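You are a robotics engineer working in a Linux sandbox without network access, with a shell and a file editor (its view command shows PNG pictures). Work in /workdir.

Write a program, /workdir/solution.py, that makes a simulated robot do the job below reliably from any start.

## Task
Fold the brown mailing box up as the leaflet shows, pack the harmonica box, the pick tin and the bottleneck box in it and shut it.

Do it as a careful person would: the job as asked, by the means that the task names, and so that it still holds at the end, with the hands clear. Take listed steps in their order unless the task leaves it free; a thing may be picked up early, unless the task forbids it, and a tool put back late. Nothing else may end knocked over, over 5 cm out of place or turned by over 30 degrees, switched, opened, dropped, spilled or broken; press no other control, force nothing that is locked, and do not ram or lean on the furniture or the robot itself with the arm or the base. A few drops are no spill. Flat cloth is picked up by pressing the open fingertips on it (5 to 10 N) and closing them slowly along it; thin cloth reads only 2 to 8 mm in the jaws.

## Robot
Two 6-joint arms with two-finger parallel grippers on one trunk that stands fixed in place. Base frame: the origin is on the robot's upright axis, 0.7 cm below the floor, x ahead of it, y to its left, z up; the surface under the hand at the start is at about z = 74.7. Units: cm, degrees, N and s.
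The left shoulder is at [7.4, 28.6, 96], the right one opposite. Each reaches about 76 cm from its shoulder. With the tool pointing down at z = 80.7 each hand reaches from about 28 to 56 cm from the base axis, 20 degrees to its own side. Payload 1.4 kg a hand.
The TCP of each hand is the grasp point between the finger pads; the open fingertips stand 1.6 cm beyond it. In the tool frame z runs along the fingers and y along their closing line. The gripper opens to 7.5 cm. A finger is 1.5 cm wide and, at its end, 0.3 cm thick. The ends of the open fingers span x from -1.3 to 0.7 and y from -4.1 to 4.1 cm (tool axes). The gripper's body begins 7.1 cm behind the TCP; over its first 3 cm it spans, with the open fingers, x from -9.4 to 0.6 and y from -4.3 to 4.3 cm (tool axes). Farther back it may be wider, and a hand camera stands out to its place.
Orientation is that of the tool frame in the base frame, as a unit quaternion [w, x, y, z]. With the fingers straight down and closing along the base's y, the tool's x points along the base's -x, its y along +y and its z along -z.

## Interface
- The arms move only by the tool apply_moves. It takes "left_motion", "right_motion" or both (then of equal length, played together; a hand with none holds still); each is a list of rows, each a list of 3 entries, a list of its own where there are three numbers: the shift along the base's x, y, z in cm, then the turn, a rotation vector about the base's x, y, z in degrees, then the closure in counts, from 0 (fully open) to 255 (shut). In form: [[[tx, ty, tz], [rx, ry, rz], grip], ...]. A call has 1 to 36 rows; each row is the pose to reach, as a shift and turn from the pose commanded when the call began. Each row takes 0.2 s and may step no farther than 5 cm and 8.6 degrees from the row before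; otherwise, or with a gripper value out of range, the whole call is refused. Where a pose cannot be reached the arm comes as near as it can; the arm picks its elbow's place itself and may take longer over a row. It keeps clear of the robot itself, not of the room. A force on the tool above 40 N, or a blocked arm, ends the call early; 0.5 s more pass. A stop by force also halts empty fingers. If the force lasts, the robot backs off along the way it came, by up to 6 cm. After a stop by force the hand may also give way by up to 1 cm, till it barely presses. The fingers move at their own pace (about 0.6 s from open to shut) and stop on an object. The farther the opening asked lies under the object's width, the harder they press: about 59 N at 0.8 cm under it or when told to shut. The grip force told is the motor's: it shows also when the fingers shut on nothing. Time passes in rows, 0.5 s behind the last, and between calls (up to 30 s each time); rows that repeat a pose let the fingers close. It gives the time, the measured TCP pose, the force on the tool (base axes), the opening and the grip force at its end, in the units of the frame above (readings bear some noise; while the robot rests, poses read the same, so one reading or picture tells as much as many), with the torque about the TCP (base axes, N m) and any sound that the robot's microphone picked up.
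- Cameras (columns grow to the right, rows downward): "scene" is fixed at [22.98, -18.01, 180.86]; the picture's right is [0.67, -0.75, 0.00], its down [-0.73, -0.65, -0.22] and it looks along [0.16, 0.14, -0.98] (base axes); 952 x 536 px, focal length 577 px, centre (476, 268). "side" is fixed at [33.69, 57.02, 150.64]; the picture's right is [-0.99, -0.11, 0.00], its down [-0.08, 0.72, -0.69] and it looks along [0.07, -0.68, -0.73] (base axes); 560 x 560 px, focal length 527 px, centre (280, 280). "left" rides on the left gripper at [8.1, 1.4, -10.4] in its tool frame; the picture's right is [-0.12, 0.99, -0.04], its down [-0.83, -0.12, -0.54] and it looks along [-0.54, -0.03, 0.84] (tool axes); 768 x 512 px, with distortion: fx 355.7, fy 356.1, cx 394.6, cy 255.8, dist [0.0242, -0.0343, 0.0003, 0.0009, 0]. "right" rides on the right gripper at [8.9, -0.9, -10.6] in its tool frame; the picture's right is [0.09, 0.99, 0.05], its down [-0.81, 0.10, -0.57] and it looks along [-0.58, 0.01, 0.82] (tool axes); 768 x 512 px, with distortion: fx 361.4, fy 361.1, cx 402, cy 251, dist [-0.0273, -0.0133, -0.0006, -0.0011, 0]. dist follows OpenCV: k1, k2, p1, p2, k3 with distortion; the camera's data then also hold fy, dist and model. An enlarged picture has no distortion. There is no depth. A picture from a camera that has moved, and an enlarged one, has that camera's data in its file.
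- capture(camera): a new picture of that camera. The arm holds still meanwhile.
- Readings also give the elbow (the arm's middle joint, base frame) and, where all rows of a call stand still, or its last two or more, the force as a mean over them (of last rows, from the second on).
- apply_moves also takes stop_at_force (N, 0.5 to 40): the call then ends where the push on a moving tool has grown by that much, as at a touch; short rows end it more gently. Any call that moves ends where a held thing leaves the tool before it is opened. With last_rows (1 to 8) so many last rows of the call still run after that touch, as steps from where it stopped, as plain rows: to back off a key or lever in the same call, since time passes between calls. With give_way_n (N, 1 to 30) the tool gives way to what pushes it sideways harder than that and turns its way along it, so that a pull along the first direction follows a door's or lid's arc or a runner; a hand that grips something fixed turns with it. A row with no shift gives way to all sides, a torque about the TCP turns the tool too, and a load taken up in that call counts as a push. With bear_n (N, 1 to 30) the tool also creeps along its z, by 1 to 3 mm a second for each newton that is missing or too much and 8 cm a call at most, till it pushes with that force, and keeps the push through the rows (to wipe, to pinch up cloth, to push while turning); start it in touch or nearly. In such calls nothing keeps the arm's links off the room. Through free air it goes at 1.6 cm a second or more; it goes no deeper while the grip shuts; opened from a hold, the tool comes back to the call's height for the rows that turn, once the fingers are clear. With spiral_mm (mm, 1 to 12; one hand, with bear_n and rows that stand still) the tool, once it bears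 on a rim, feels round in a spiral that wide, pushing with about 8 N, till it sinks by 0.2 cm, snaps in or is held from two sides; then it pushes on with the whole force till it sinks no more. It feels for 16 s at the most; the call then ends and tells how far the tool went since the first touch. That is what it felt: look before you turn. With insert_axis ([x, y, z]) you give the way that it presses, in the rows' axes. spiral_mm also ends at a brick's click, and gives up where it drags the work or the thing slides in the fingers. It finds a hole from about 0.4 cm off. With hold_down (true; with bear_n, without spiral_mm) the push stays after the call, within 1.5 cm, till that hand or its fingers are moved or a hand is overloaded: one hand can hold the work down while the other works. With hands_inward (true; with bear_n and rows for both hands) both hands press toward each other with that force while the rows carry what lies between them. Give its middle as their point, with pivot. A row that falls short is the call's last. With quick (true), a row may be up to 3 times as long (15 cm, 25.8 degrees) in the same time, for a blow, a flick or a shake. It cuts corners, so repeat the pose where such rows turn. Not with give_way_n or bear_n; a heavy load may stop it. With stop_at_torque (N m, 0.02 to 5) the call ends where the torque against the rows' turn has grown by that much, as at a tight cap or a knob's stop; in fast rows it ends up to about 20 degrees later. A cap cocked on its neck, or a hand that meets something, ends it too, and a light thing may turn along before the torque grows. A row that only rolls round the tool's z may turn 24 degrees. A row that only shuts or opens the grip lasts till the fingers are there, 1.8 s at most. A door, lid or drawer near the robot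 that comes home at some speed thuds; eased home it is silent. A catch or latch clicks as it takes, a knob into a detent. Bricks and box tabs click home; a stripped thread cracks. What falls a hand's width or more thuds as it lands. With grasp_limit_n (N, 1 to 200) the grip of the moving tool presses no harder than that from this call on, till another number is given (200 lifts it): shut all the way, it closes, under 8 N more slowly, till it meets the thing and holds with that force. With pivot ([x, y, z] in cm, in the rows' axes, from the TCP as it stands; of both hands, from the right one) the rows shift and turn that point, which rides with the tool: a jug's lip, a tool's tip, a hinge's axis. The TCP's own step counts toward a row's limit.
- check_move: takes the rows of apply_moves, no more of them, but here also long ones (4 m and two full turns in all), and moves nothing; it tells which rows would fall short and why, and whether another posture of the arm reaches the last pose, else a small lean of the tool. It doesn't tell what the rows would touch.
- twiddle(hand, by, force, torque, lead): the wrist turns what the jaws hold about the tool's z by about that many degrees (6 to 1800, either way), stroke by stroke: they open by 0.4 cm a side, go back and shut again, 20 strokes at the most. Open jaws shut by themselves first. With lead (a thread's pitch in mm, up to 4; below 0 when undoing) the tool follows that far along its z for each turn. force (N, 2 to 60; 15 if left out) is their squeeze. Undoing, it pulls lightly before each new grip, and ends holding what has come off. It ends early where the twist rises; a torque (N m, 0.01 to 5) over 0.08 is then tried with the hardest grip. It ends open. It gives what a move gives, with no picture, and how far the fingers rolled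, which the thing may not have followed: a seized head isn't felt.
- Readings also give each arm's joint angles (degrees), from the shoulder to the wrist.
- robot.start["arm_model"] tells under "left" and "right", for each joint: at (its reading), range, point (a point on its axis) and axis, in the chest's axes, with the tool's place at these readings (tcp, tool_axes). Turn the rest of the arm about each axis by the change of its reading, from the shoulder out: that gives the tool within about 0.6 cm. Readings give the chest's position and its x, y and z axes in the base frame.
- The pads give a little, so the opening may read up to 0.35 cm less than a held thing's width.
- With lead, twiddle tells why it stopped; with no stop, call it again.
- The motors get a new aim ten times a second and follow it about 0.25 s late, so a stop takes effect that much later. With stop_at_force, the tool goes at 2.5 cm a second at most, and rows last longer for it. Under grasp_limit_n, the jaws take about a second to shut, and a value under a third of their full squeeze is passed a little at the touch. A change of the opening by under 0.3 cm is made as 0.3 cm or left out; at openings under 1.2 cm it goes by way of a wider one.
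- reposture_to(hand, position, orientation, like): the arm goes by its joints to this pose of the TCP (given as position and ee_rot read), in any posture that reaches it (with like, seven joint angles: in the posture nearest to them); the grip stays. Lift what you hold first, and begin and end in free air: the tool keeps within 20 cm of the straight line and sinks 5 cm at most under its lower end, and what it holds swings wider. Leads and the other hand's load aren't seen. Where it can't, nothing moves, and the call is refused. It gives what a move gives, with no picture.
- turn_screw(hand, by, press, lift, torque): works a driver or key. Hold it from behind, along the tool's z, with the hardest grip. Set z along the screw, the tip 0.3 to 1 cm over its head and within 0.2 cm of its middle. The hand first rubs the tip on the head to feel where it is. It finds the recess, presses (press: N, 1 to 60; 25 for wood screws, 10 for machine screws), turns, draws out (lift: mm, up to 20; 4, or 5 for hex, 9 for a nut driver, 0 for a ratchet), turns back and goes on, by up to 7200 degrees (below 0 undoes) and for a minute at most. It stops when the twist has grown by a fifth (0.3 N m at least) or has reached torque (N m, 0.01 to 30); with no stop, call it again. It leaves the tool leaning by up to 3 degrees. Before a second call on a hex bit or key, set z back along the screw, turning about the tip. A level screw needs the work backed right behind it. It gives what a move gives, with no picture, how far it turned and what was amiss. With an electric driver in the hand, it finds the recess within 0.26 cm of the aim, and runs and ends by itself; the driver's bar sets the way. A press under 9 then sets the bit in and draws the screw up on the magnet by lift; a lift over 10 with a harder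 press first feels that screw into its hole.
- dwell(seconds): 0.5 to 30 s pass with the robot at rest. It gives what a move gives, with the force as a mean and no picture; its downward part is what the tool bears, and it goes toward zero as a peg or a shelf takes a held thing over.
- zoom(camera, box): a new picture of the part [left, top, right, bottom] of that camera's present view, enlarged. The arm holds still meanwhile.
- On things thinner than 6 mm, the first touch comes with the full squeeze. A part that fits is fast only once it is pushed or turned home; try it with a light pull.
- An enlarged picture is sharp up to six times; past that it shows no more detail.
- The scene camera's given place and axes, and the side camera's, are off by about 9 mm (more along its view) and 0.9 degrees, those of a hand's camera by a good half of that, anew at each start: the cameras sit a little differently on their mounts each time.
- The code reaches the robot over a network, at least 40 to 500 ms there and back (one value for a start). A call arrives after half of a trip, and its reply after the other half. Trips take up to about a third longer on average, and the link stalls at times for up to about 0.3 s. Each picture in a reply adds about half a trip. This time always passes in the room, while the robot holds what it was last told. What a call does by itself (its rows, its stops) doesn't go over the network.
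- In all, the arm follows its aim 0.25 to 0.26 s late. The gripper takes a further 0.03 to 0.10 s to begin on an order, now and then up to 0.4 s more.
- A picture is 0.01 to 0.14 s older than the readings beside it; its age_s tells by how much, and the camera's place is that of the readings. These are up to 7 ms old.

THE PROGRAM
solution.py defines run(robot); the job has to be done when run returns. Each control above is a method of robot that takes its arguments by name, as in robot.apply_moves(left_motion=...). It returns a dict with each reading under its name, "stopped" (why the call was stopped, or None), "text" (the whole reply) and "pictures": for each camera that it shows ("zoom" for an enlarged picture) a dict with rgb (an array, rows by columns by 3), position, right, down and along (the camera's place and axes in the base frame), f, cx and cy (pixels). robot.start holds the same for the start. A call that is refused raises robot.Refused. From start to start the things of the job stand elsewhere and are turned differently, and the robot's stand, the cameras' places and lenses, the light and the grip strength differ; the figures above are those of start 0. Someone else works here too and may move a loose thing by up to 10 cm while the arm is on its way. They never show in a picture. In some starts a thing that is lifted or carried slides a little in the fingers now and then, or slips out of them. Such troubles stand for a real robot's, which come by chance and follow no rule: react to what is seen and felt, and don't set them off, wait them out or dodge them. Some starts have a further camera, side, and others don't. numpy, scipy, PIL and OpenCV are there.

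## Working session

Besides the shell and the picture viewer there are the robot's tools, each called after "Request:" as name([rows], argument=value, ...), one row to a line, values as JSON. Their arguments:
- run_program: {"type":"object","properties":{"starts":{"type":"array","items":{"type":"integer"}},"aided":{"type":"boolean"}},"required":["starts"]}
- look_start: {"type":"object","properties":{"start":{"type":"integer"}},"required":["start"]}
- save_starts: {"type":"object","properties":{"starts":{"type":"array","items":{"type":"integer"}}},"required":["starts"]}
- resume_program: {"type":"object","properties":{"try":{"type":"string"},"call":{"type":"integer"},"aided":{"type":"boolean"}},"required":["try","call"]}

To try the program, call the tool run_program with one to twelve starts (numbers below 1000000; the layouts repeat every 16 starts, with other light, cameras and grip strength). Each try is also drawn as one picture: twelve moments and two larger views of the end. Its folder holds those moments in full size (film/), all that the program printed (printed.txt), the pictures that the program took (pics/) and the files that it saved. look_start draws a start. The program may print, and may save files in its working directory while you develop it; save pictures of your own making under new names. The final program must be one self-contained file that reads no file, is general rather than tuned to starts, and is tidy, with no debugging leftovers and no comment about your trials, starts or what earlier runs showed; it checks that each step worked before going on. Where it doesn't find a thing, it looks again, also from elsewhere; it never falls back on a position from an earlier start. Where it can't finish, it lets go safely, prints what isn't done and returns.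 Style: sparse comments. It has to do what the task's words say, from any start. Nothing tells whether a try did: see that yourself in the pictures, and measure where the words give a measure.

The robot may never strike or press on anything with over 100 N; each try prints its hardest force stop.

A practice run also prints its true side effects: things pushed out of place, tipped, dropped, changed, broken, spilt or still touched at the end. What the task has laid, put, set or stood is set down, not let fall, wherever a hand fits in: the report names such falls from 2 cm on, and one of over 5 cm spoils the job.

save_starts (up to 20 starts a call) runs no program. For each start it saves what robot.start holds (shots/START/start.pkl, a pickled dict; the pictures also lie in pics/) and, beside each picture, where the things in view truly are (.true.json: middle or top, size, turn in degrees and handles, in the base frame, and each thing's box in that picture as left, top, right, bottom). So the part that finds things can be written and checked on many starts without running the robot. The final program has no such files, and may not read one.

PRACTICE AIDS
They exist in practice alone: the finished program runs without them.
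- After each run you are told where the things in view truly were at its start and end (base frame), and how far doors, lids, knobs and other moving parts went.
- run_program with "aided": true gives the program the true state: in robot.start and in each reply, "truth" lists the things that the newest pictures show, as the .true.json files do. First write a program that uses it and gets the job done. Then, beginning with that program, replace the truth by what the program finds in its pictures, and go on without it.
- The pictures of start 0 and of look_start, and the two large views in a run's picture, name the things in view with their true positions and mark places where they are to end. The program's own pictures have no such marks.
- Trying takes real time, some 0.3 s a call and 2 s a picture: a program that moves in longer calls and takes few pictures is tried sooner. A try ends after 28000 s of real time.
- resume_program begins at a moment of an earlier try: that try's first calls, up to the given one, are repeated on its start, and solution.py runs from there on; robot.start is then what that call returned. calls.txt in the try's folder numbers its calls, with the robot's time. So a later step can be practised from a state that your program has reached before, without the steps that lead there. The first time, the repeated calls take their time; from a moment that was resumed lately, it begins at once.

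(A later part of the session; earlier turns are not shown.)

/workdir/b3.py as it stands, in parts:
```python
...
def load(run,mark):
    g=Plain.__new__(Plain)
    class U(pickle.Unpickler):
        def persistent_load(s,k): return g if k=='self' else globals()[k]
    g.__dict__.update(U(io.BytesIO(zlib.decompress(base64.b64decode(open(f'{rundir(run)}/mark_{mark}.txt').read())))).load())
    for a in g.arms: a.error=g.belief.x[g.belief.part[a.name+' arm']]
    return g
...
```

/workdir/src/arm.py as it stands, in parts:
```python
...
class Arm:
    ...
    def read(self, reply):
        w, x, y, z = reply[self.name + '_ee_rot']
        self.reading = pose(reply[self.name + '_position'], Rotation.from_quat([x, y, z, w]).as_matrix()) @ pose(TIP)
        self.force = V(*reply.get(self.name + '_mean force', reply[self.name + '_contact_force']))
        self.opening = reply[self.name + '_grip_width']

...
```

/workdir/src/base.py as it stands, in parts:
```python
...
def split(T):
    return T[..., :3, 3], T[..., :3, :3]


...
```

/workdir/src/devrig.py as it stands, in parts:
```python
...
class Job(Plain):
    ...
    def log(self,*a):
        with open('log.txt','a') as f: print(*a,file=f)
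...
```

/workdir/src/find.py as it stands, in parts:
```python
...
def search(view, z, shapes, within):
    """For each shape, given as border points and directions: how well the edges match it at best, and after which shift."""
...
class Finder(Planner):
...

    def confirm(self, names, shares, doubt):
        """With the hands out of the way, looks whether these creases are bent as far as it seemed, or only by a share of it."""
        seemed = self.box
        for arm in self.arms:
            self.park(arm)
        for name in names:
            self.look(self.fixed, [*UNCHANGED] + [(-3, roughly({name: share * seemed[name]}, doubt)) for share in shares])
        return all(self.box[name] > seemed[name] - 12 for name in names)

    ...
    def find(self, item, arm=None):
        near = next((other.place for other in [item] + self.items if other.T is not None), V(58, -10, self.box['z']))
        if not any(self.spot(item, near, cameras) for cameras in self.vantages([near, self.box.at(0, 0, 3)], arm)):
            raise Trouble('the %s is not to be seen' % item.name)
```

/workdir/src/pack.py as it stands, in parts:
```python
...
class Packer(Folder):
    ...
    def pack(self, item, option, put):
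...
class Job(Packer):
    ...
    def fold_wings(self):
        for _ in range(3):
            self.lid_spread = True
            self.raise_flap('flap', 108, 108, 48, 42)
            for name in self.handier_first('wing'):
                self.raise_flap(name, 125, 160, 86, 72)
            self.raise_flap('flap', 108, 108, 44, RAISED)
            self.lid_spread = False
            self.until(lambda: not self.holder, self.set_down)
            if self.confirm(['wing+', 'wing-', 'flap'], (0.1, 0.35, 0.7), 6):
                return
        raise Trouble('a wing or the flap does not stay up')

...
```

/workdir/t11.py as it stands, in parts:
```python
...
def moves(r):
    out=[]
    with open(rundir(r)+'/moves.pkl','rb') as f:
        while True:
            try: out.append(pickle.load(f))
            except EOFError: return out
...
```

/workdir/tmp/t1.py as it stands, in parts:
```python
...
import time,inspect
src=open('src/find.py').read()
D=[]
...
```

View /workdir/tmp/v.png

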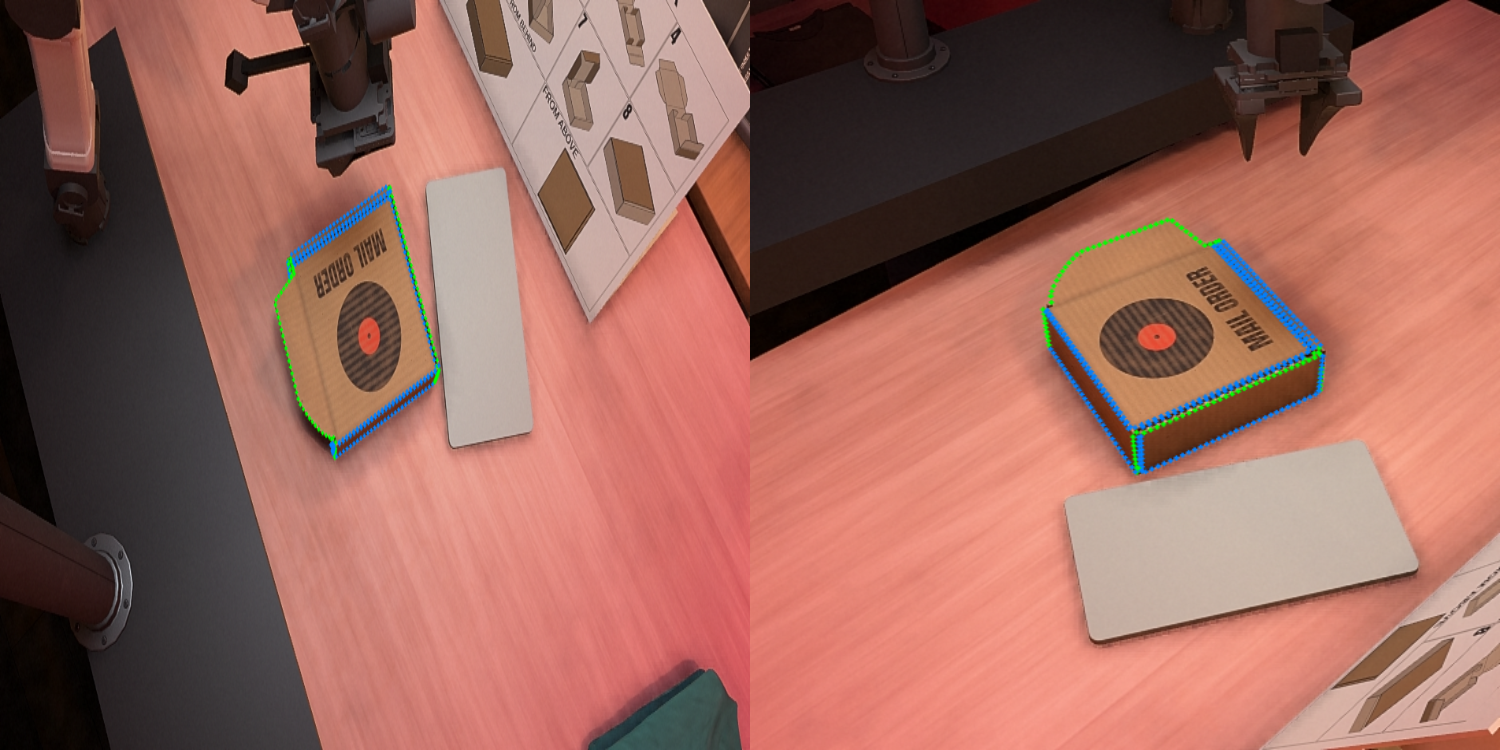

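```bash
cd /workdir && python3 - <<'E'
def sub(f,a,b):
    s=open(f).read(); assert s.count(a)==1,(f,a,s.count(a)); open(f,'w').write(s.replace(a,b))
sub('src/find.py',"names, shares, doubt):","names, shares):")
sub('src/find.py',"share * seemed[name]}, doubt))","share * seemed[name]}))")
sub('src/pack.py',"(0.1, 0.35, 0.7), 6)","(0.1, 0.35, 0.7))")
sub('src/pack.py',"[0], 3)","[-0.15])")
E
./py b5.py 552 | grep scene; grep -n -A2 "def empty" src/arm.py; ./py - <<'E'
import pickle,glob,os,numpy as np,re
R=[]
for d in sorted(glob.glob('runs/*_start*')):
    if int(d[5:].split('_')[0])<80 or not os.path.exists(d+'/moves.pkl'): continue
    f=open(d+'/moves.pkl','rb'); M=[]
    try:
        while 1: M.append(pickle.load(f))
    except Exception: pass
    L=open(d+'/log.txt').read()
    for n,tag,rest in re.findall(r'^\[(\d+)\] (stand_up \S+): (.*)',L,re.M):
        ms=[m for m in M if m['tag']==tag and int(n)-9<=m['n']<int(n)]
        if len(ms)<5: continue
        res=re.search(re.escape(tag.split()[1])+r'=(\S+)',rest)
        R.append((ms[-5]['w'],ms[-4]['w'],ms[-3]['w'],tag,res and res.group(1),d[5:]))
R.sort(key=lambda r:r[0]); print(len(R),np.percentile([r[0] for r in R],[1,5,50,95]))
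for r in R[:16]: print(r)
print('bad:'); 
for r in R:
    if not r[4] or not 45<int(r[4].split('(')[0]): print(r)
E
```

```text
['scene'] (552, 553) True 0.66 
172:    def empty(self):
173-        return self.opening < 0.08
174-
586 [0.   0.18 0.2  0.28]
(0.0, 0.0, 3.9, 'stand_up S+', None, '081_start1')
(0.0, 0.0, 3.9, 'stand_up S+', None, '081_start1')
(0.0, 0.0, 3.9, 'stand_up S+', '13(54)', '081_start1')
(0.0, 0.0, 3.69, 'stand_up W+', None, '084_start8')
(0.0, 0.0, 3.9, 'stand_up S+', None, '085_start1')
(0.0, 0.0, 3.89, 'stand_up S+', None, '088_start22')
(0.0, 0.0, 3.89, 'stand_up S+', None, '088_start22')
(0.0, 0.0, 3.89, 'stand_up S+', None, '088_start22')
(0.0, 0.0, 3.92, 'stand_up S+', None, '088_start22')
(0.0, 0.0, 3.89, 'stand_up S+', None, '088_start22')
(0.0, 0.0, 3.89, 'stand_up S+', '7', '093_start70')
(0.0, 0.0, 3.89, 'stand_up S+', None, '093_start70')
(0.0, 0.0, 3.89, 'stand_up S+', None, '093_start70')
(0.0, 0.0, 3.89, 'stand_up S+', None, '093_start70')
(0.0, 0.0, 3.89, 'stand_up S-', None, '093_start70')
(0.0, 0.0, 3.89, 'stand_up S-', None, '093_start70')
bad:
(0.0, 0.0, 3.9, 'stand_up S+', None, '081_start1')
(0.0, 0.0, 3.9, 'stand_up S+', None, '081_start1')
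(0.0, 0.0, 3.9, 'stand_up S+', '13(54)', '081_start1')
(0.0, 0.0, 3.69, 'stand_up W+', None, '084_start8')
(0.0, 0.0, 3.9, 'stand_up S+', None, '085_start1')
(0.0, 0.0, 3.89, 'stand_up S+', None, '088_start22')
(0.0, 0.0, 3.89, 'stand_up S+', None, '088_start22')
(0.0, 0.0, 3.89, 'stand_up S+', None, '088_start22')
(0.0, 0.0, 3.92, 'stand_up S+', None, '088_start22')
(0.0, 0.0, 3.89, 'stand_up S+', None, '088_start22')
(0.0, 0.0, 3.89, 'stand_up S+', '7', '093_start70')
(0.0, 0.0, 3.89, 'stand_up S+', None, '093_start70')
(0.0, 0.0, 3.89, 'stand_up S+', None, '093_start70')
(0.0, 0.0, 3.89, 'stand_up S+', None, '093_start70')
(0.0, 0.0, 3.89, 'stand_up S-', None, '093_start70')
(0.0, 0.0, 3.89, 'stand_up S-', None, '093_start70')
(0.0, 0.0, 3.89, 'stand_up S-', None, '093_start70')
(0.0, 0.0, 0.0, 'stand_up S+', '16', '100_start105')
(0.0, 0.0, 3.91, 'stand_up S+', None, '100_start1651')
(0.0, 0.0, 3.91, 'stand_up S+', None, '100_start1651')
(0.0, 0.0, 0.0, 'stand_up S+', None, '105_start80')
(0.0, 0.0, 4.37, 'stand_up FL', '13', '108_start211')
(0.2, 2.7, 2.7, 'stand_up W+', None, '093_start70')
(3.74, 3.74, 0.0, 'stand_up S+', '15', '105_start80')
(4.26, 4.26, 7.5, 'stand_up S+', None, '108_start223')
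(4.97, 4.97, 7.48, 'stand_up S+', None, '105_start3279')
(6.01, 4.9, 4.9, 'stand_up S+', None, '084_start8')
(6.07, 4.97, 4.97, 'stand_up S+', None, '085_start15')Traceback (most recent call last):
  File "/workdir/b5.py", line 12, in <module>
    print(g.confirm(*args),'%.2f'%LAST[0],{k:round(g.box[k]) for k in ('x','y','yaw','back','lid','flap','wing+','wing-')})
          ~~~~~~~~~^^^^^^^
TypeError: Finder.confirm() takes 3 positional arguments but 4 were given
```

```bash
cd /workdir && ls && wc -l src/*.py && cat src/job.py
```

```text
__pycache__
an
at.py
b1.py
b2.py
b3.py
b4.py
b5.py
b6.py
cold.py
dd
dev.py
dry.py
e.py
e1.py
e2.py
e3.py
e4.py
e5.py
e6.py
e7.py
e8.py
e9.py
e_.py
ed.py
ends.py
exp
fmap.py
lg
lint.py
ll
mk.py
mk.sh
mv.py
old
p_rb.py
pics
pics.py
pk.py
pp
probe.py
py
refit.py
runs
sh.py
shots
solution.py
src
start0
t1.py
t10.py
t11.py
t12.py
t13.py
t14.py
t15.py
t16.py
t17.py
t18.py
t19.py
t2.py
t20.py
t21.py
t22.py
t23.py
t24.py
t25.py
t26.py
t27.py
t28.py
t29.py
t3.py
t30.py
t31.py
t32.py
t4.py
t5.py
t6.py
t7.py
t8.py
t9.py
tmp
tools.py
u.py
vs.py
   190 src/arm.py
   123 src/base.py
   103 src/belief.py
   128 src/devlib.py
   139 src/devrig.py
   279 src/find.py
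   525 src/job.py
   164 src/model.py
   332 src/pack.py
   269 src/plan.py
   170 src/rig.py
   126 src/view.py
  2548 total


# ---------------------------------------------------------------- folding

WALL, LID = PANELS['front'].reach, PANELS['lid'].reach
PRESS = 26
BROKEN, RAISED, TIPPED = 7, 38, 48
CATCHES = ((0, -3, 19, 5), (3, -4, 24, 7), (0, -5, 17, 5), (-3, -2, 28, 9))


def kept(angle):
    """The angle that a crease springs back to."""
    return 0.59 * angle


def flap_of(name, tilt, best=0):
    """A flap's length and the ways to set a hand across its crease."""
    span = 6 if 'side' in name else 4
    return PANELS[name].reach, grips(steps(-span, span, 2), np.linspace(-tilt, tilt, 5),
                                     lambda x, t: abs(x - best) / (20 if best else 50) + 8 * abs(t) / tilt ** 2)


def ear_grips(crease):
    up = np.sign(crease[2, 0])
    return grips([0.85 * up], up * np.arange(-135, -44, 15), lambda x, t: abs(abs(t) - 90) / 150)


def closing(angle, length=LID):
    """A finger behind the lid when that stands at this angle from the table. Past upright the other one backs the box."""
    back = min(angle - np.interp(angle, [20, 60], [0, 10]), 90)
    tilt, opening = np.interp(angle, [20, 100], [-45, -35]), np.interp(angle, [100, 120], [0, 7.4])
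    bite = (np.interp(angle, [50, 100, 125], [2, 5.5, 8.6]) if angle < 125
            else length + np.interp(angle, [150, 157], [5, 5.8]) / cosd(angle))
    along = max(angle, 104 + tilt)
    out, up = WALL * heading(back) + length * heading(angle) - bite * heading(along) + 0.2 * heading(angle - 90)
    return Stage(spot(out, up, tilt) @ shifted(y=opening / 2), opening, {'back': back, 'lid': angle - back})


def righting(back, lid):
    """A finger low on a lid that has sprung open, so that it rights the back wall and hardly bends the lid."""
    out, up = WALL * heading(back) + 2.2 * heading(back + lid - 5)
    return Stage(spot(out, up, -35) @ shifted(y=3.7), 7.4, {'back': back, 'lid': lid})


def tucking(angle, flap, tilt=-30):
    """The jaws round the lid's front edge, one fingertip on the flap and one on the lid, seen from the front crease."""
    out, up = V(-18.3, WALL + HALF_CARD) + LID * heading(180 - angle) + 2.7 * heading(183 - angle - flap)
    return Stage(spot(out, up, tilt) @ shifted(y=-2.2), 4.4, {'back': 90, 'lid': angle - 90, 'flap': flap})


FRONT_PANELS = lineage('inner') + ['front ear+', 'front ear-']
ROLLED = {**dict.fromkeys(lineage('front ear+') + lineage('front ear-'), 89), 'front': 90, 'top': 80, 'inner': 100}
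SPRUNG = [roughly({'front': front, 'top': top, 'inner': inner, 'side+': sides, 'side-': sides})
          for front, sides in ((56, 78), (88, 66)) for top, inner in ((8, 5), (52, 8), (48, 65))]
SHUT = dict(back=88, lid=94, flap=85)
AJAR = [roughly(dict(zip(SHUT, angles)), doubt) for *angles, doubt in
        ((86, 81, 88, 2), (87, 86, 42, 2), (84, 67, 48, 6), (56, 55, 52, 6), (54, 38, 56, 6))]
MIDDLE_GRIPS = grips((-1.5, 0, 1.5), range(-40, 41, 10), lambda x, t: abs(x) / 20 + abs(t) / 100)
FRONT_GRIP, PRESSED = spot(-0.33, 1.8), Stage(spot(-0.33, 1), 1, ROLLED, press=22)
WALL_GRIP, WALL_STOP = spot(-0.33, 3.4), spot(0.2, 3.8, -40)
ON_LID = spot(-0.3, 6.1, 10) @ shifted(y=-2.2)


class Work:
    """A hand set for a stroke."""

    def __init__(self, rig, stroke, arm, grip):
        self.rig, self.stroke, self.arm, self.grip = rig, stroke, arm, grip
        self.helper = self.held = None

    @property
    def base(self):
        return self.rig.box.T @ self.stroke.base

    def at(self, T):
        return self.base @ T @ self.grip

    @property
    def before(self):
        return self.at(self.stroke.stages[0].T) @ shifted(z=-self.stroke.back_off)

    @property
    def now(self):
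        return inv(self.base) @ self.arm.pose @ inv(self.grip)

    @property
    def height(self):
        return -self.now[2, 3]

    def on(self, box):
        """Where a hand that holds the box is when the box lies so."""
        return box.frames()['floor'] @ self.held

    def push(self, out, up, lever=(0, 0, 0)):
        R = self.base[:3, :3]
        return force(R @ V(0, out, -up), R @ lever)

    def arrive(self):
        self.rig.travel(self.arm, self.before, self.stroke.stages[0].opening)

    def follow(self, path, **options):
        if not self.rig.move(self.arm, path, **options):
            raise Mishap('the %s hand was stopped' % self.arm.name)
        if self.rig.holder and self.rig.holder.arm.empty:
            raise Mishap('the box has slipped')

    def move(self, path, **options):
        self.follow([(None if w[0] is None else self.at(w[0]), *w[1:]) for w in path], **options)

    def go(self, T=None, opening=None, push=None, **options):
        self.move([(T, opening, push)], **options)

    def leave(self, opening):
        self.go(None, opening, NO_PUSH)
        self.rig.go(self.arm, self.arm.aim @ shifted(z=-self.stroke.back_off), step=2)


class Folder(Finder):
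    misses = 0

    def begin(self, *strokes, rate=None):
        """Slides the box to where one of these strokes can be made, if need be, and sets a hand for it."""
        first_hold, rate = self.holder, rate or (lambda box: self.choose(strokes, box).score)
        for _ in range(4 * bool(self.walls())):
            score = rate(self.box) * (self.lid_room(self.box.T) > 0.3)
            goal = score < FAIR and self.place_for(rate, score)
            if goal:
                self.carry(goal.way)
            elif score < FAIR / 2 and first_hold and self.holder is first_hold:
                self.change_hold(strokes[0])
            else:
                break
        rate(self.box)
        return self.set_hands(self.choose(strokes, self.box))

    def set_hands(self, option):
        """Brings a hand before its stroke, and the other to the box if the stroke needs that."""
        _, _, stroke, arm, grip, hold = option
        if arm is None:
            raise Mishap('no hand reaches')
        work, planned = Work(self, stroke, arm, grip), self.box.T
        work.arrive()
        if isinstance(stroke.helper, Stroke):
            work.helper = Work(self, stroke.helper, self.other(arm), hold)
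            work.helper.arrive()
            self.look([work.helper.arm.name])
        elif not stroke.helper:
            self.park(self.other(arm))
        self.sight_box(arm)
        if norm(between(planned, self.box.T) / [4, 4, 4, 1, 1, 1]) > 2:
            raise Mishap('the box has moved')
        if hold is not None and not work.helper:
            self.steady(self.other(arm), hold)
        self.home_in(arm, work.before)
        return work

    def break_crease(self, name):
        """One fingertip pins the blank while the other catches the flap's edge, and the hand rolls over the first."""
        def rolled(angle, width):
            return spot(reach - width, 0.3, angle) @ shifted(y=width / 2 - angle / 120)

        def pinning(lever, inward, angle=0):
            return work.push(-inward, -PRESS, -lever * lean(angle)[:3, 1])
        along, tilt, squeeze, inward = CATCHES[self.misses % len(CATCHES)]
        reach, ways = flap_of(name, 15, along)
        astride = Stage(spot(reach / 2 - 0.4, HALF_CARD, tilt), reach + 2.2, press=PRESS)
        work = self.begin(Stroke(self.box.crease(name), [astride, Stage(rolled(32, 6), 6, {name: 38}, press=PRESS)],
                                 ways, [name], 1.6))
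        self.expect({name: 16})
        work.move([(astride.T,), (None, None, pinning(0.3, 0))], step=0.8)
        work.move([(None, reach + 2.2 - 2.4 * u, pinning(2.5 * u, inward * u)) for u in steps(0.2, 1, 0.16)],
                  rest=1, grasp_limit_n=squeeze)
        width = work.arm.opening
        here = shifted(*(work.now - rolled(0, width))[:2, 3])
        work.move([(here @ rolled(a, width), reach - 1, pinning(width / 2, inward * (1 - a / 34), a))
                   for a in 34 * steps(0, 1, 0.07) ** 1.5], rest=3)
        work.leave(FULL_OPENING)
        if 'wing' in name:
            self.belief.loosen(['flap'], 12)
        self.review(work.arm)
        self.misses = self.misses + 1 if self.box[name] < BROKEN else 0

    def stand_up(self, name, angle):
        """Shuts the jaws on a slightly raised flap, which stands it up, and leans it on to `angle`."""
        reach, ways = flap_of(name, 30)
        edge = reach * cosd(self.box[name])
        down = spot(edge + 0.7, 0, -3) @ shifted(y=-3.5)
        work = self.begin(Stroke(self.box.crease(name), [Stage(down, 7, press=8), Stage(on_flap(angle, 2.5), 0.3, {name: angle})],
                                 ways, [name], 3.5))
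        self.expect({name: kept(angle) - 6})
        work.move([(down, None, work.push(0, -4)), (spot(edge / 2 - 0.8, 0, -3), edge, work.push(0, -7))], step=1, grasp_limit_n=55)
        path = [(spot(np.interp(w, [0, 2.8, 5], [0.5, 2.4, 1.7]), np.interp(w, [0, 3], [1.6, 0])), w * (w > 1.2))
                for w in steps(edge, 0, 0.45)]
        work.move(path)
        work.go(spot(0, 2.0), 0, work.push(0, -2), rest=4)
        radius = work.height
        path = [(on_flap(a, radius),) for a in steps(90, angle, 7)]
        work.move(path, rest=3)
        work.move(path[::-1])
        edge = reach * cosd(kept(angle))
        work.go(spot(edge / 2, radius), edge + 2.5)
        work.leave(edge + 2.5)
        self.review(work.arm, 1.5)

    def overbend(self, name, angle):
        """One fingertip pins the blank while the other shuts and draws a raised flap far past upright."""
        def bending(a):
            tilt = min((a - start) * 0.8, 34, (187 - a) * 0.8)
            width = (pin * cosd(tilt) + reach * cosd(a - tilt) + HALF_CARD if a < 90 + tilt
                     else (pin * sind(a) + HALF_CARD * (1 + cosd(a))) / sind(a - tilt))
            return Stage(spot(-pin, HALF_CARD, tilt) @ shifted(y=width / 2), width, {name: a}, press=24)

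        def pressing(stage):
            return stage.T, stage.opening, work.push(-3, -stage.press, -stage.T[:3, 1] * stage.opening / 2)
        reach, ways = flap_of(name, 20)
        start = self.box[name]
        pin = min(7.2 - reach * cosd(start), reach + 0.9, 3.6 if name == 'top' else 6)
        down = Stage(spot(reach * cosd(start) + 0.9, HALF_CARD) @ shifted(y=-3.75), FULL_OPENING)
        work = self.begin(Stroke(self.box.crease(name), [down] + [bending(a) for a in steps(start, angle, 40)], ways, [name], 6))
        self.expect({name: kept(angle) - 3})
        work.move([(shifted(z=-0.5) @ down.T,), (spot(3.75 - pin, 0.6),)], step=1.5)
        path = [pressing(bending(a)) for a in steps(start, angle, 8)]
        work.move(path, step=1, rest=5, grasp_limit_n=30)
        if 'wing' in name:
            pin = np.clip(-(work.now @ shifted(y=-work.arm.opening / 2))[1, 3], pin - 1.3, pin)
            work.go(None, bending(angle).opening, rest=2)
        self.hold()
        work.move(path[:len(path) // 4:-1], step=1)
        work.go(shifted(y=0.7) @ bending(start + 20).T, FULL_OPENING, NO_PUSH)
        work.leave(FULL_OPENING)
        self.review(work.arm)

    def walls(self):
        return [name for name in ('side+', 'side-', 'front') if self.box[name] > (80 if name == 'front' else RAISED)]

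    def wall_holds(self, floors, bends=None):
        """The strokes that take a wall and go with the floor through these places, which bend creases by `bends`."""
        box, strokes = self.box, []
        for name in self.walls():
            edge, grip = WALL * cosd(box[name]), FRONT_GRIP if name == 'front' else on_flap(88, 1.8)
            stages = [Stage(spot(edge / 2 + grip[1, 3], 1.6), abs(edge) + 3)]
            stages += [Stage(grip, 1 if bends else 4, bend, floor) for floor, bend in zip(floors, bends or itertools.repeat({}))]
            ways = grips((-6.9, -5, -2.6, 0, 2.6, 5, 6.9), range(-54, 55, 9), lambda x, t: abs(t) / 200)
            strokes += [Stroke(box.crease(name), stages, ways, FRONT_PANELS if name == 'front' else [name], 5.5)]
        return strokes

    def take(self, work):
        """The hand takes a wall by its faces and keeps it."""
        work.go(work.stroke.stages[0].T, step=1.5)
        work.go(work.stroke.stages[1].T, 0, grasp_limit_n=55, rest=4)
        work.held = work.stroke.base @ shifted(z=1.8 - work.height) @ work.stroke.stages[1].T @ work.grip
        work.arm.holding = work
        return work

    def release(self, work):
        work.arm.holding = None
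        work.leave(4.5)
        self.review(work.arm, 1.5)

    def rock(self, work, name, first, last):
        """Tips the held box over a crease, which the table then bends."""
        work.follow([(self.box.T @ PANELS[name].bent(-tip) @ work.held, None, force(-min(tip / 4, 4) * EZ))
                     for tip in steps(first, last, 5)], rest=2)

    def carry(self, whole_way):
        """Slides the box through these places, in as many holds as it takes. A tipped box is set upright meanwhile."""
        holder, way, tip = self.holder, whole_way, self.box['tip']
        while not holder:
            option = self.choose(self.wall_holds([inv(self.box.T) @ box.T for box in [self.box] + way[::-3]]), self.box)
            if option.score > FAIR or len(way) < 2:
                break
            way = way[:len(way) * 3 // 4]
        work = holder or self.take(self.set_hands(option))
        self.park(self.other(work.arm))
        if tip > 5:
            self.lay_lid(0)
        work.held = inv(self.box.T) @ work.arm.aim if holder else work.held
        self.move(work.arm, [(box.T @ work.held,) for box in way], step=1.6, turn=3.5)
        end = work.arm.aim
        self.home_in(work.arm, end, 0.4)
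        self.belief.x[[0, 1, 3]] += between(self.box.T, end @ inv(work.held))[[3, 4, 2]]
        if holder:
            self.review(work.arm, 1.5)
        else:
            self.release(work)
        if tip > 5:
            self.lay_lid(TIPPED)
        if len(way) < len(whole_way):
            self.carry(whole_way[len(way):])

    def fold_ear(self, name, angle):
        start, side = self.box[name], PANELS[name].parent
        base = self.box.but({side: 88}).crease(name)
        around = Stage(shifted(z=3.6 * cosd(self.box[side])) @ on_flap(start, 4.3), 4)
        stages = [Stage(on_flap(a, 4.3), 0.3, {name: a, side: 88}) for a in np.linspace(start, angle, 6)]
        work = self.begin(Stroke(base, [around] + stages, ear_grips(base), [name], 4, NAMES))
        self.expect({name: kept(angle)})
        work.go(around.T, step=1.5)
        work.go(None, 0, grasp_limit_n=20)
        work.move([(on_flap(a, 4.3),) for a in steps(start, angle, 7)], rest=5)
        self.hold()
        work.move([(on_flap(a, 4.3),) for a in steps(angle, kept(angle), 7)])
        work.leave(3)
        self.review(work.arm, 0.3)

    def tipping(self, name):
        tips = (0, 20, 38, 55)
        return self.wall_holds([PANELS[name].bent(-tip) for tip in tips], [{name: tip} for tip in tips])

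    def lift_front(self):
        work = self.take(self.begin(*self.tipping('front')))
        self.expect({'front': 25})
        self.rock(work, 'front', 0, 55)
        self.hold()
        self.rock(work, 'front', 55, 0)
        self.release(work)

    def roll_front(self):
        """The back of a finger lifts the front wall and folds the inner wall over the ears; the jaws press it home."""
        def lifting(front):
            slope = front + fold
            tilt, bite = min(slope / 2 - 55, 0), np.interp(slope, [50, 90], [2.0, 1.5])
            out, up = WALL * heading(front) + 5.53 * heading(slope) - bite * heading(max(slope, 104 + tilt))
            return Stage(spot(out + 0.2, up, tilt), 0, {'front': front})

        def rolling(slope):
            out, up = V(-0.3, WALL + 0.1) + np.interp(slope, [125, 180], [3.9, 1.3]) * heading(slope)
            opening = np.interp(slope, [95, 145], [0.6, 3.5])
            T = spot(out, up, np.interp(slope, [90, 150], [-10, 0])) @ shifted(y=opening / 2)
            return Stage(T, opening, dict(front=90, top=slope - 90))

        def reached():
            _, out, down = (work.now @ shifted(y=-work.arm.opening / 2))[:3, 3]
            return 90 + atand(-0.3 - out, -down - WALL - 0.1)
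        fold = self.box['top'] + self.box['inner']
        fold *= fold > 20
        rise = [lifting(a) for a in steps(self.box['front'], 90, 12)]
        start = rise[0]._replace(T=shifted(0, 1.4, -0.8 * (fold > 0)) @ rise[0].T)
        work = self.begin(Stroke(self.box.crease('front'), [start] + rise[1::2] + [rolling(a) for a in steps(100, 180, 25)] + [PRESSED],
                                 MIDDLE_GRIPS, lineage('inner'), 4, ['floor']))
        self.expect(ROLLED, *SPRUNG)
        work.go(start.T)
        work.move([(s.T, 0, work.push(*2 * heading(s.angles['front'] + fold + 90))) for s in rise], step=1.2)
        for newtons in range(5, 14):
            slope = reached()
            if slope < 138:
                work.go(*rolling(slope + 15)[:2], work.push(*newtons * heading(slope + 112)), step=1.2)
        for slope, newtons in ((155, 10), (168, 13), (180, 16)):
            work.go(*rolling(slope)[:2], work.push(*newtons * heading(168 + 0.6 * slope)), step=1.2)
        for pull in (4, 6, 8, 10):
            if work.now[1, 3] < -1.6:
                work.go(None, None, work.push(pull, -13), rest=2)
        work.go(spot(-0.7, WALL), None, work.push(-3, -12), step=0.4, rest=2)
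        self.lock_front(work)

    def press_front(self):
        """Takes hold again of a front wall that is rolled but has not clicked, and stands it up."""
        def astride(front):
            return Stage(on_flap(front, WALL - 1.2) @ shifted(y=-1.3), 3.6, {'front': front})
        rise = [astride(a) for a in steps(self.box['front'], 93, 12)]
        work = self.begin(Stroke(self.box.crease('front'), rise + [PRESSED], MIDDLE_GRIPS, FRONT_PANELS, 4, ['floor']))
        self.expect(ROLLED, *SPRUNG)
        work.move([stage[:2] for stage in rise], step=1)
        self.lock_front(work)

    def lock_front(self, work):
        for _ in range(5):
            if not self.seat_tabs(work) or self.clicks:
                break
        work.leave(2.5)
        if self.clicks:
            self.belief.lock(ROLLED)
            self.outcomes = UNCHANGED
        else:
            self.park(self.other(work.arm))
            self.overlook(work.arm, self.box.at(0, -9, 5), 0)
        self.review(work.arm, 0.5)

    def seat_tabs(self, work):
        """Wedges the inner wall down, squeezes the double wall, and bears on it with an easing grip till the tabs click.

        Tells whether the jaws are still astride the wall.
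        """
        for newtons in (7, 8, 10, 12, 14):
            outer = np.interp(work.height, [4.3, 5], [0.3, 1])
            if work.height > 1.8:
                work.go(spot(outer - 1.4, work.height - 0.1), 2.8, work.push(-1, -4))
                work.go(spot(outer / 2 - 1.4, max(work.height - 1.6, 1.5)), outer + 2.8,
                        work.push(0, -newtons if work.height > 3.8 else -7), step=0.8)
        work.go(spot(-0.33, max(work.height - 1.5, 1.4)), 0, work.push(0, -2), step=0.4, rest=6, grasp_limit_n=55)
        astride = work.arm.opening > 0.55 or work.height > 4
        if 0.55 < work.arm.opening < 1.15 and work.height < 3:
            if work.height < 1.2:
                work.move([(None, 1.6, NO_PUSH), (spot(-0.33, 2),)], rest=1)
                work.go(None, 0, rest=3)
            work.go(spot(-0.33, work.height), 0, work.push(0, -28), rest=3)
            for squeeze in (24, 20, 17, 14):
                if not self.clicks and work.height > 0.7:
                    work.go(rest=4, grasp_limit_n=squeeze)
            work.go(None, 0, NO_PUSH)
        work.move([(None, 2), (spot(-0.33, max(work.height, 2.5)),)])
        return astride

    def lid_hand(self, box):
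        return self.right if cosd(box['yaw']) < 0 else self.left

    def lid_holds(self):
        strokes = self.tipping('back')
        for stroke in strokes:
            stroke.costs = stroke.costs + (stroke.poses[:, -1] @ V(0, 0, -15, 1))[:, 1] / 30
            stroke.only = self.other(self.lid_hand(self.box))
        return strokes

    def take_for_lid(self):
        return self.holder or self.take(self.begin(*self.lid_holds()))

    def change_hold(self, stroke):
        """Takes the box anew, where it suits a stroke on the lid that the present hold can't bring it to."""
        def rate(box):
            arm = self.lid_hand(box)
            scores = self.scores(arm, stroke, was.but({key: box[key] for key in PLACE}))
            for shuns, most in ((box.T @ stroke.poses[scores.argmax()], 1), (None, 1.3 * FAIR)):
                for hold in holds:
                    hold.only, hold.shuns = self.other(arm), shuns
                score = scores.max() > 0 and min(scores.max(), self.choose(holds, box).score, most)
                if score > FAIR:
                    break
            return score
        was = self.box
        if was['tip'] > 5:
            self.lay_lid(0)
        self.release(self.holder)
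        holds = self.lid_holds()
        self.take(self.begin(*holds, rate=rate))
        if was['tip'] > 5:
            self.lay_lid(TIPPED)

    def lift_back(self):
        holder = self.take_for_lid()
        self.expect({'back': 20})
        self.rock(holder, 'back', 0, 55)
        self.hold()
        self.rock(holder, 'back', 55, 0)
        self.review(holder.arm)

    def push_lid(self, pushes, helper=None):
        """Sets a finger behind the lid, ready to push it through these stages."""
        out, up = WALL * (heading(self.box['back']) - heading(pushes[0].angles['back']))
        first = Stage(spot(out + 1.5, up - 0.8) @ pushes[0].T, pushes[0].opening)
        return self.begin(Stroke(self.box.crease('back'), [first] + pushes[1:], MIDDLE_GRIPS, lineage('flap'), 3, helper))

    def raise_back(self):
        """A finger comes from well below and lifts the lid by its flap, or by its own edge if the flap has given way."""
        self.take_for_lid()
        back, length = self.box['back'], LID + PANELS['flap'].reach * (self.box['flap'] < 2 * BROKEN)
        start = np.clip(back + self.box['lid'] - 4, 10, 15)
        work = self.push_lid([closing(a, length) for a in steps(start, 98, 18)])
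        self.expect({'back': 38, 'lid': 0}, roughly({'back': back, 'flap': 25}))
        work.move([(work.stroke.stages[0].T,)] + [(closing(a, length).T,) for a in steps(start, 98, 5)], step=2)
        self.hold()
        work.move([(closing(a, length).T,) for a in steps(98, 28, 5)], step=2)
        work.leave(0)
        self.review(work.arm)

    def lay_lid(self, tip):
        """Tips the held box back so that the lid lies on the table, or with `tip` 0 sets it upright again."""
        holder, was = self.take_for_lid(), self.box['tip']
        self.park(self.other(holder.arm))
        self.expect({'tip': tip, 'back': tip, 'lid': 0} if tip else {'back': 30, 'lid': 0})
        if not tip:
            self.belief.expect('tip', 0, 0.01)
        self.rock(holder, 'back', was, tip)
        self.review(holder.arm)
        if self.box['tip'] < tip - 9:
            raise Mishap('the box has slid in the jaws')

    def shut(self):
        """One hand lowers the lid, whose wings go in by themselves. The other holds the box, then tucks in the flap."""
        back, lid, flap = self.box['back'], self.box['lid'], min(self.box['flap'], 60)
        if lid < 25:
            rise, hold = [closing(a) for a in np.linspace(back + lid, 115, 21)], (WALL_GRIP, 2.6)
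        else:
            rise, hold = [righting(a, lid) for a in np.linspace(back, 93, 6)], (WALL_STOP, 0)
        low, angle = closing(157), np.clip(back + lid, 160, 166)
        eased = low._replace(T=shifted(z=-0.2) @ low.T @ spot(3.7, 0, -5) @ shifted(y=-3.7))
        above = tucking(angle - 4, flap)
        holds = [Stage(*hold, stage.angles) for stage in rise[::5]] + [Stage(WALL_STOP, 0, closing(148).angles)]
        holds += [above._replace(T=shifted(z=-2) @ above.T), tucking(169, 99), Stage(ON_LID, 4.4, SHUT)]
        ways = grips((-3, -1.5, 0, 1.5, 3), range(-40, 41, 10), lambda x, t: abs(x) / 20 + abs(t) / 100)
        work = self.push_lid(rise[::5] + [closing(148), low, eased, eased],
                             Stroke(self.box.crease('front'), holds, ways, FRONT_PANELS + ['flap', 'lid']))
        helper = work.helper
        self.expect(SHUT, *AJAR)
        helper.move([hold, (None, 0, HOLD / 3 * (lid < 25))], step=1.5, rest=3, grasp_limit_n=30)
        work.move([stage[:2] for stage in work.stroke.stages[:1] + rise], step=2)
        if lid < 25:
            helper.move([(None, 0, NO_PUSH), (shifted(y=-0.7) @ WALL_GRIP, 2.4), (WALL_STOP @ shifted(y=-1.2),)])
        work.move([closing(a)[:2] for a in steps(max(115, 93 + lid), 150, 4)])
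        helper.move([(WALL_STOP @ shifted(0, -helper.arm.opening / 2, -2.5),), (spot(6, 6.5, -30), 0)], step=1.5)
        work.move([closing(a)[:2] for a in steps(150, 157, 4)])
        self.home_in(work.arm, work.at(low.T))
        helper.move([(spot(4, 13, -30),), holds[-3][:2]])
        self.home_in(helper.arm, helper.at(holds[-3].T))
        helper.go(tucking(angle + 2, flap).T, step=0.7)
        work.go(eased.T)
        self.home_in(work.arm, work.at(eased.T))
        self.tuck(helper, angle, flap)
        work.move([(closing(a).T,) for a in steps(157, 105, 8)])
        work.leave(None)
        self.park(work.arm)
        self.overlook(helper.arm, self.box.at(0, -9, 8), 0)
        self.review(helper.arm, 1.5)

    def tuck(self, work, angle, flap):
        """Bends the flap in and brings the lid down with it. Only if the flap passes the front wall is the lid pressed home."""
        for newtons in (5.3, 6.5, 8):
            work.move([(tucking(angle, flap + u * (102 - flap)).T, None, work.push(-newtons * u, -1))
                       for u in steps(0.2, 1, 0.16)], step=0.7)
            work.move([(tucking(170, 100, tilt).T, None, work.push(-newtons, -4, (0, -2, 1))) for tilt in (-30, -18)], step=0.7, rest=2)
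            if work.height < 7:
                work.go(ON_LID, None, work.push(0, -8, -2.2 * EY), turn=5, rest=4)
                self.hold()
                break
            angle, flap = 165, 85
        work.move([(None, None, NO_PUSH), (spot(4, 12, -30),)], step=1.5)
```

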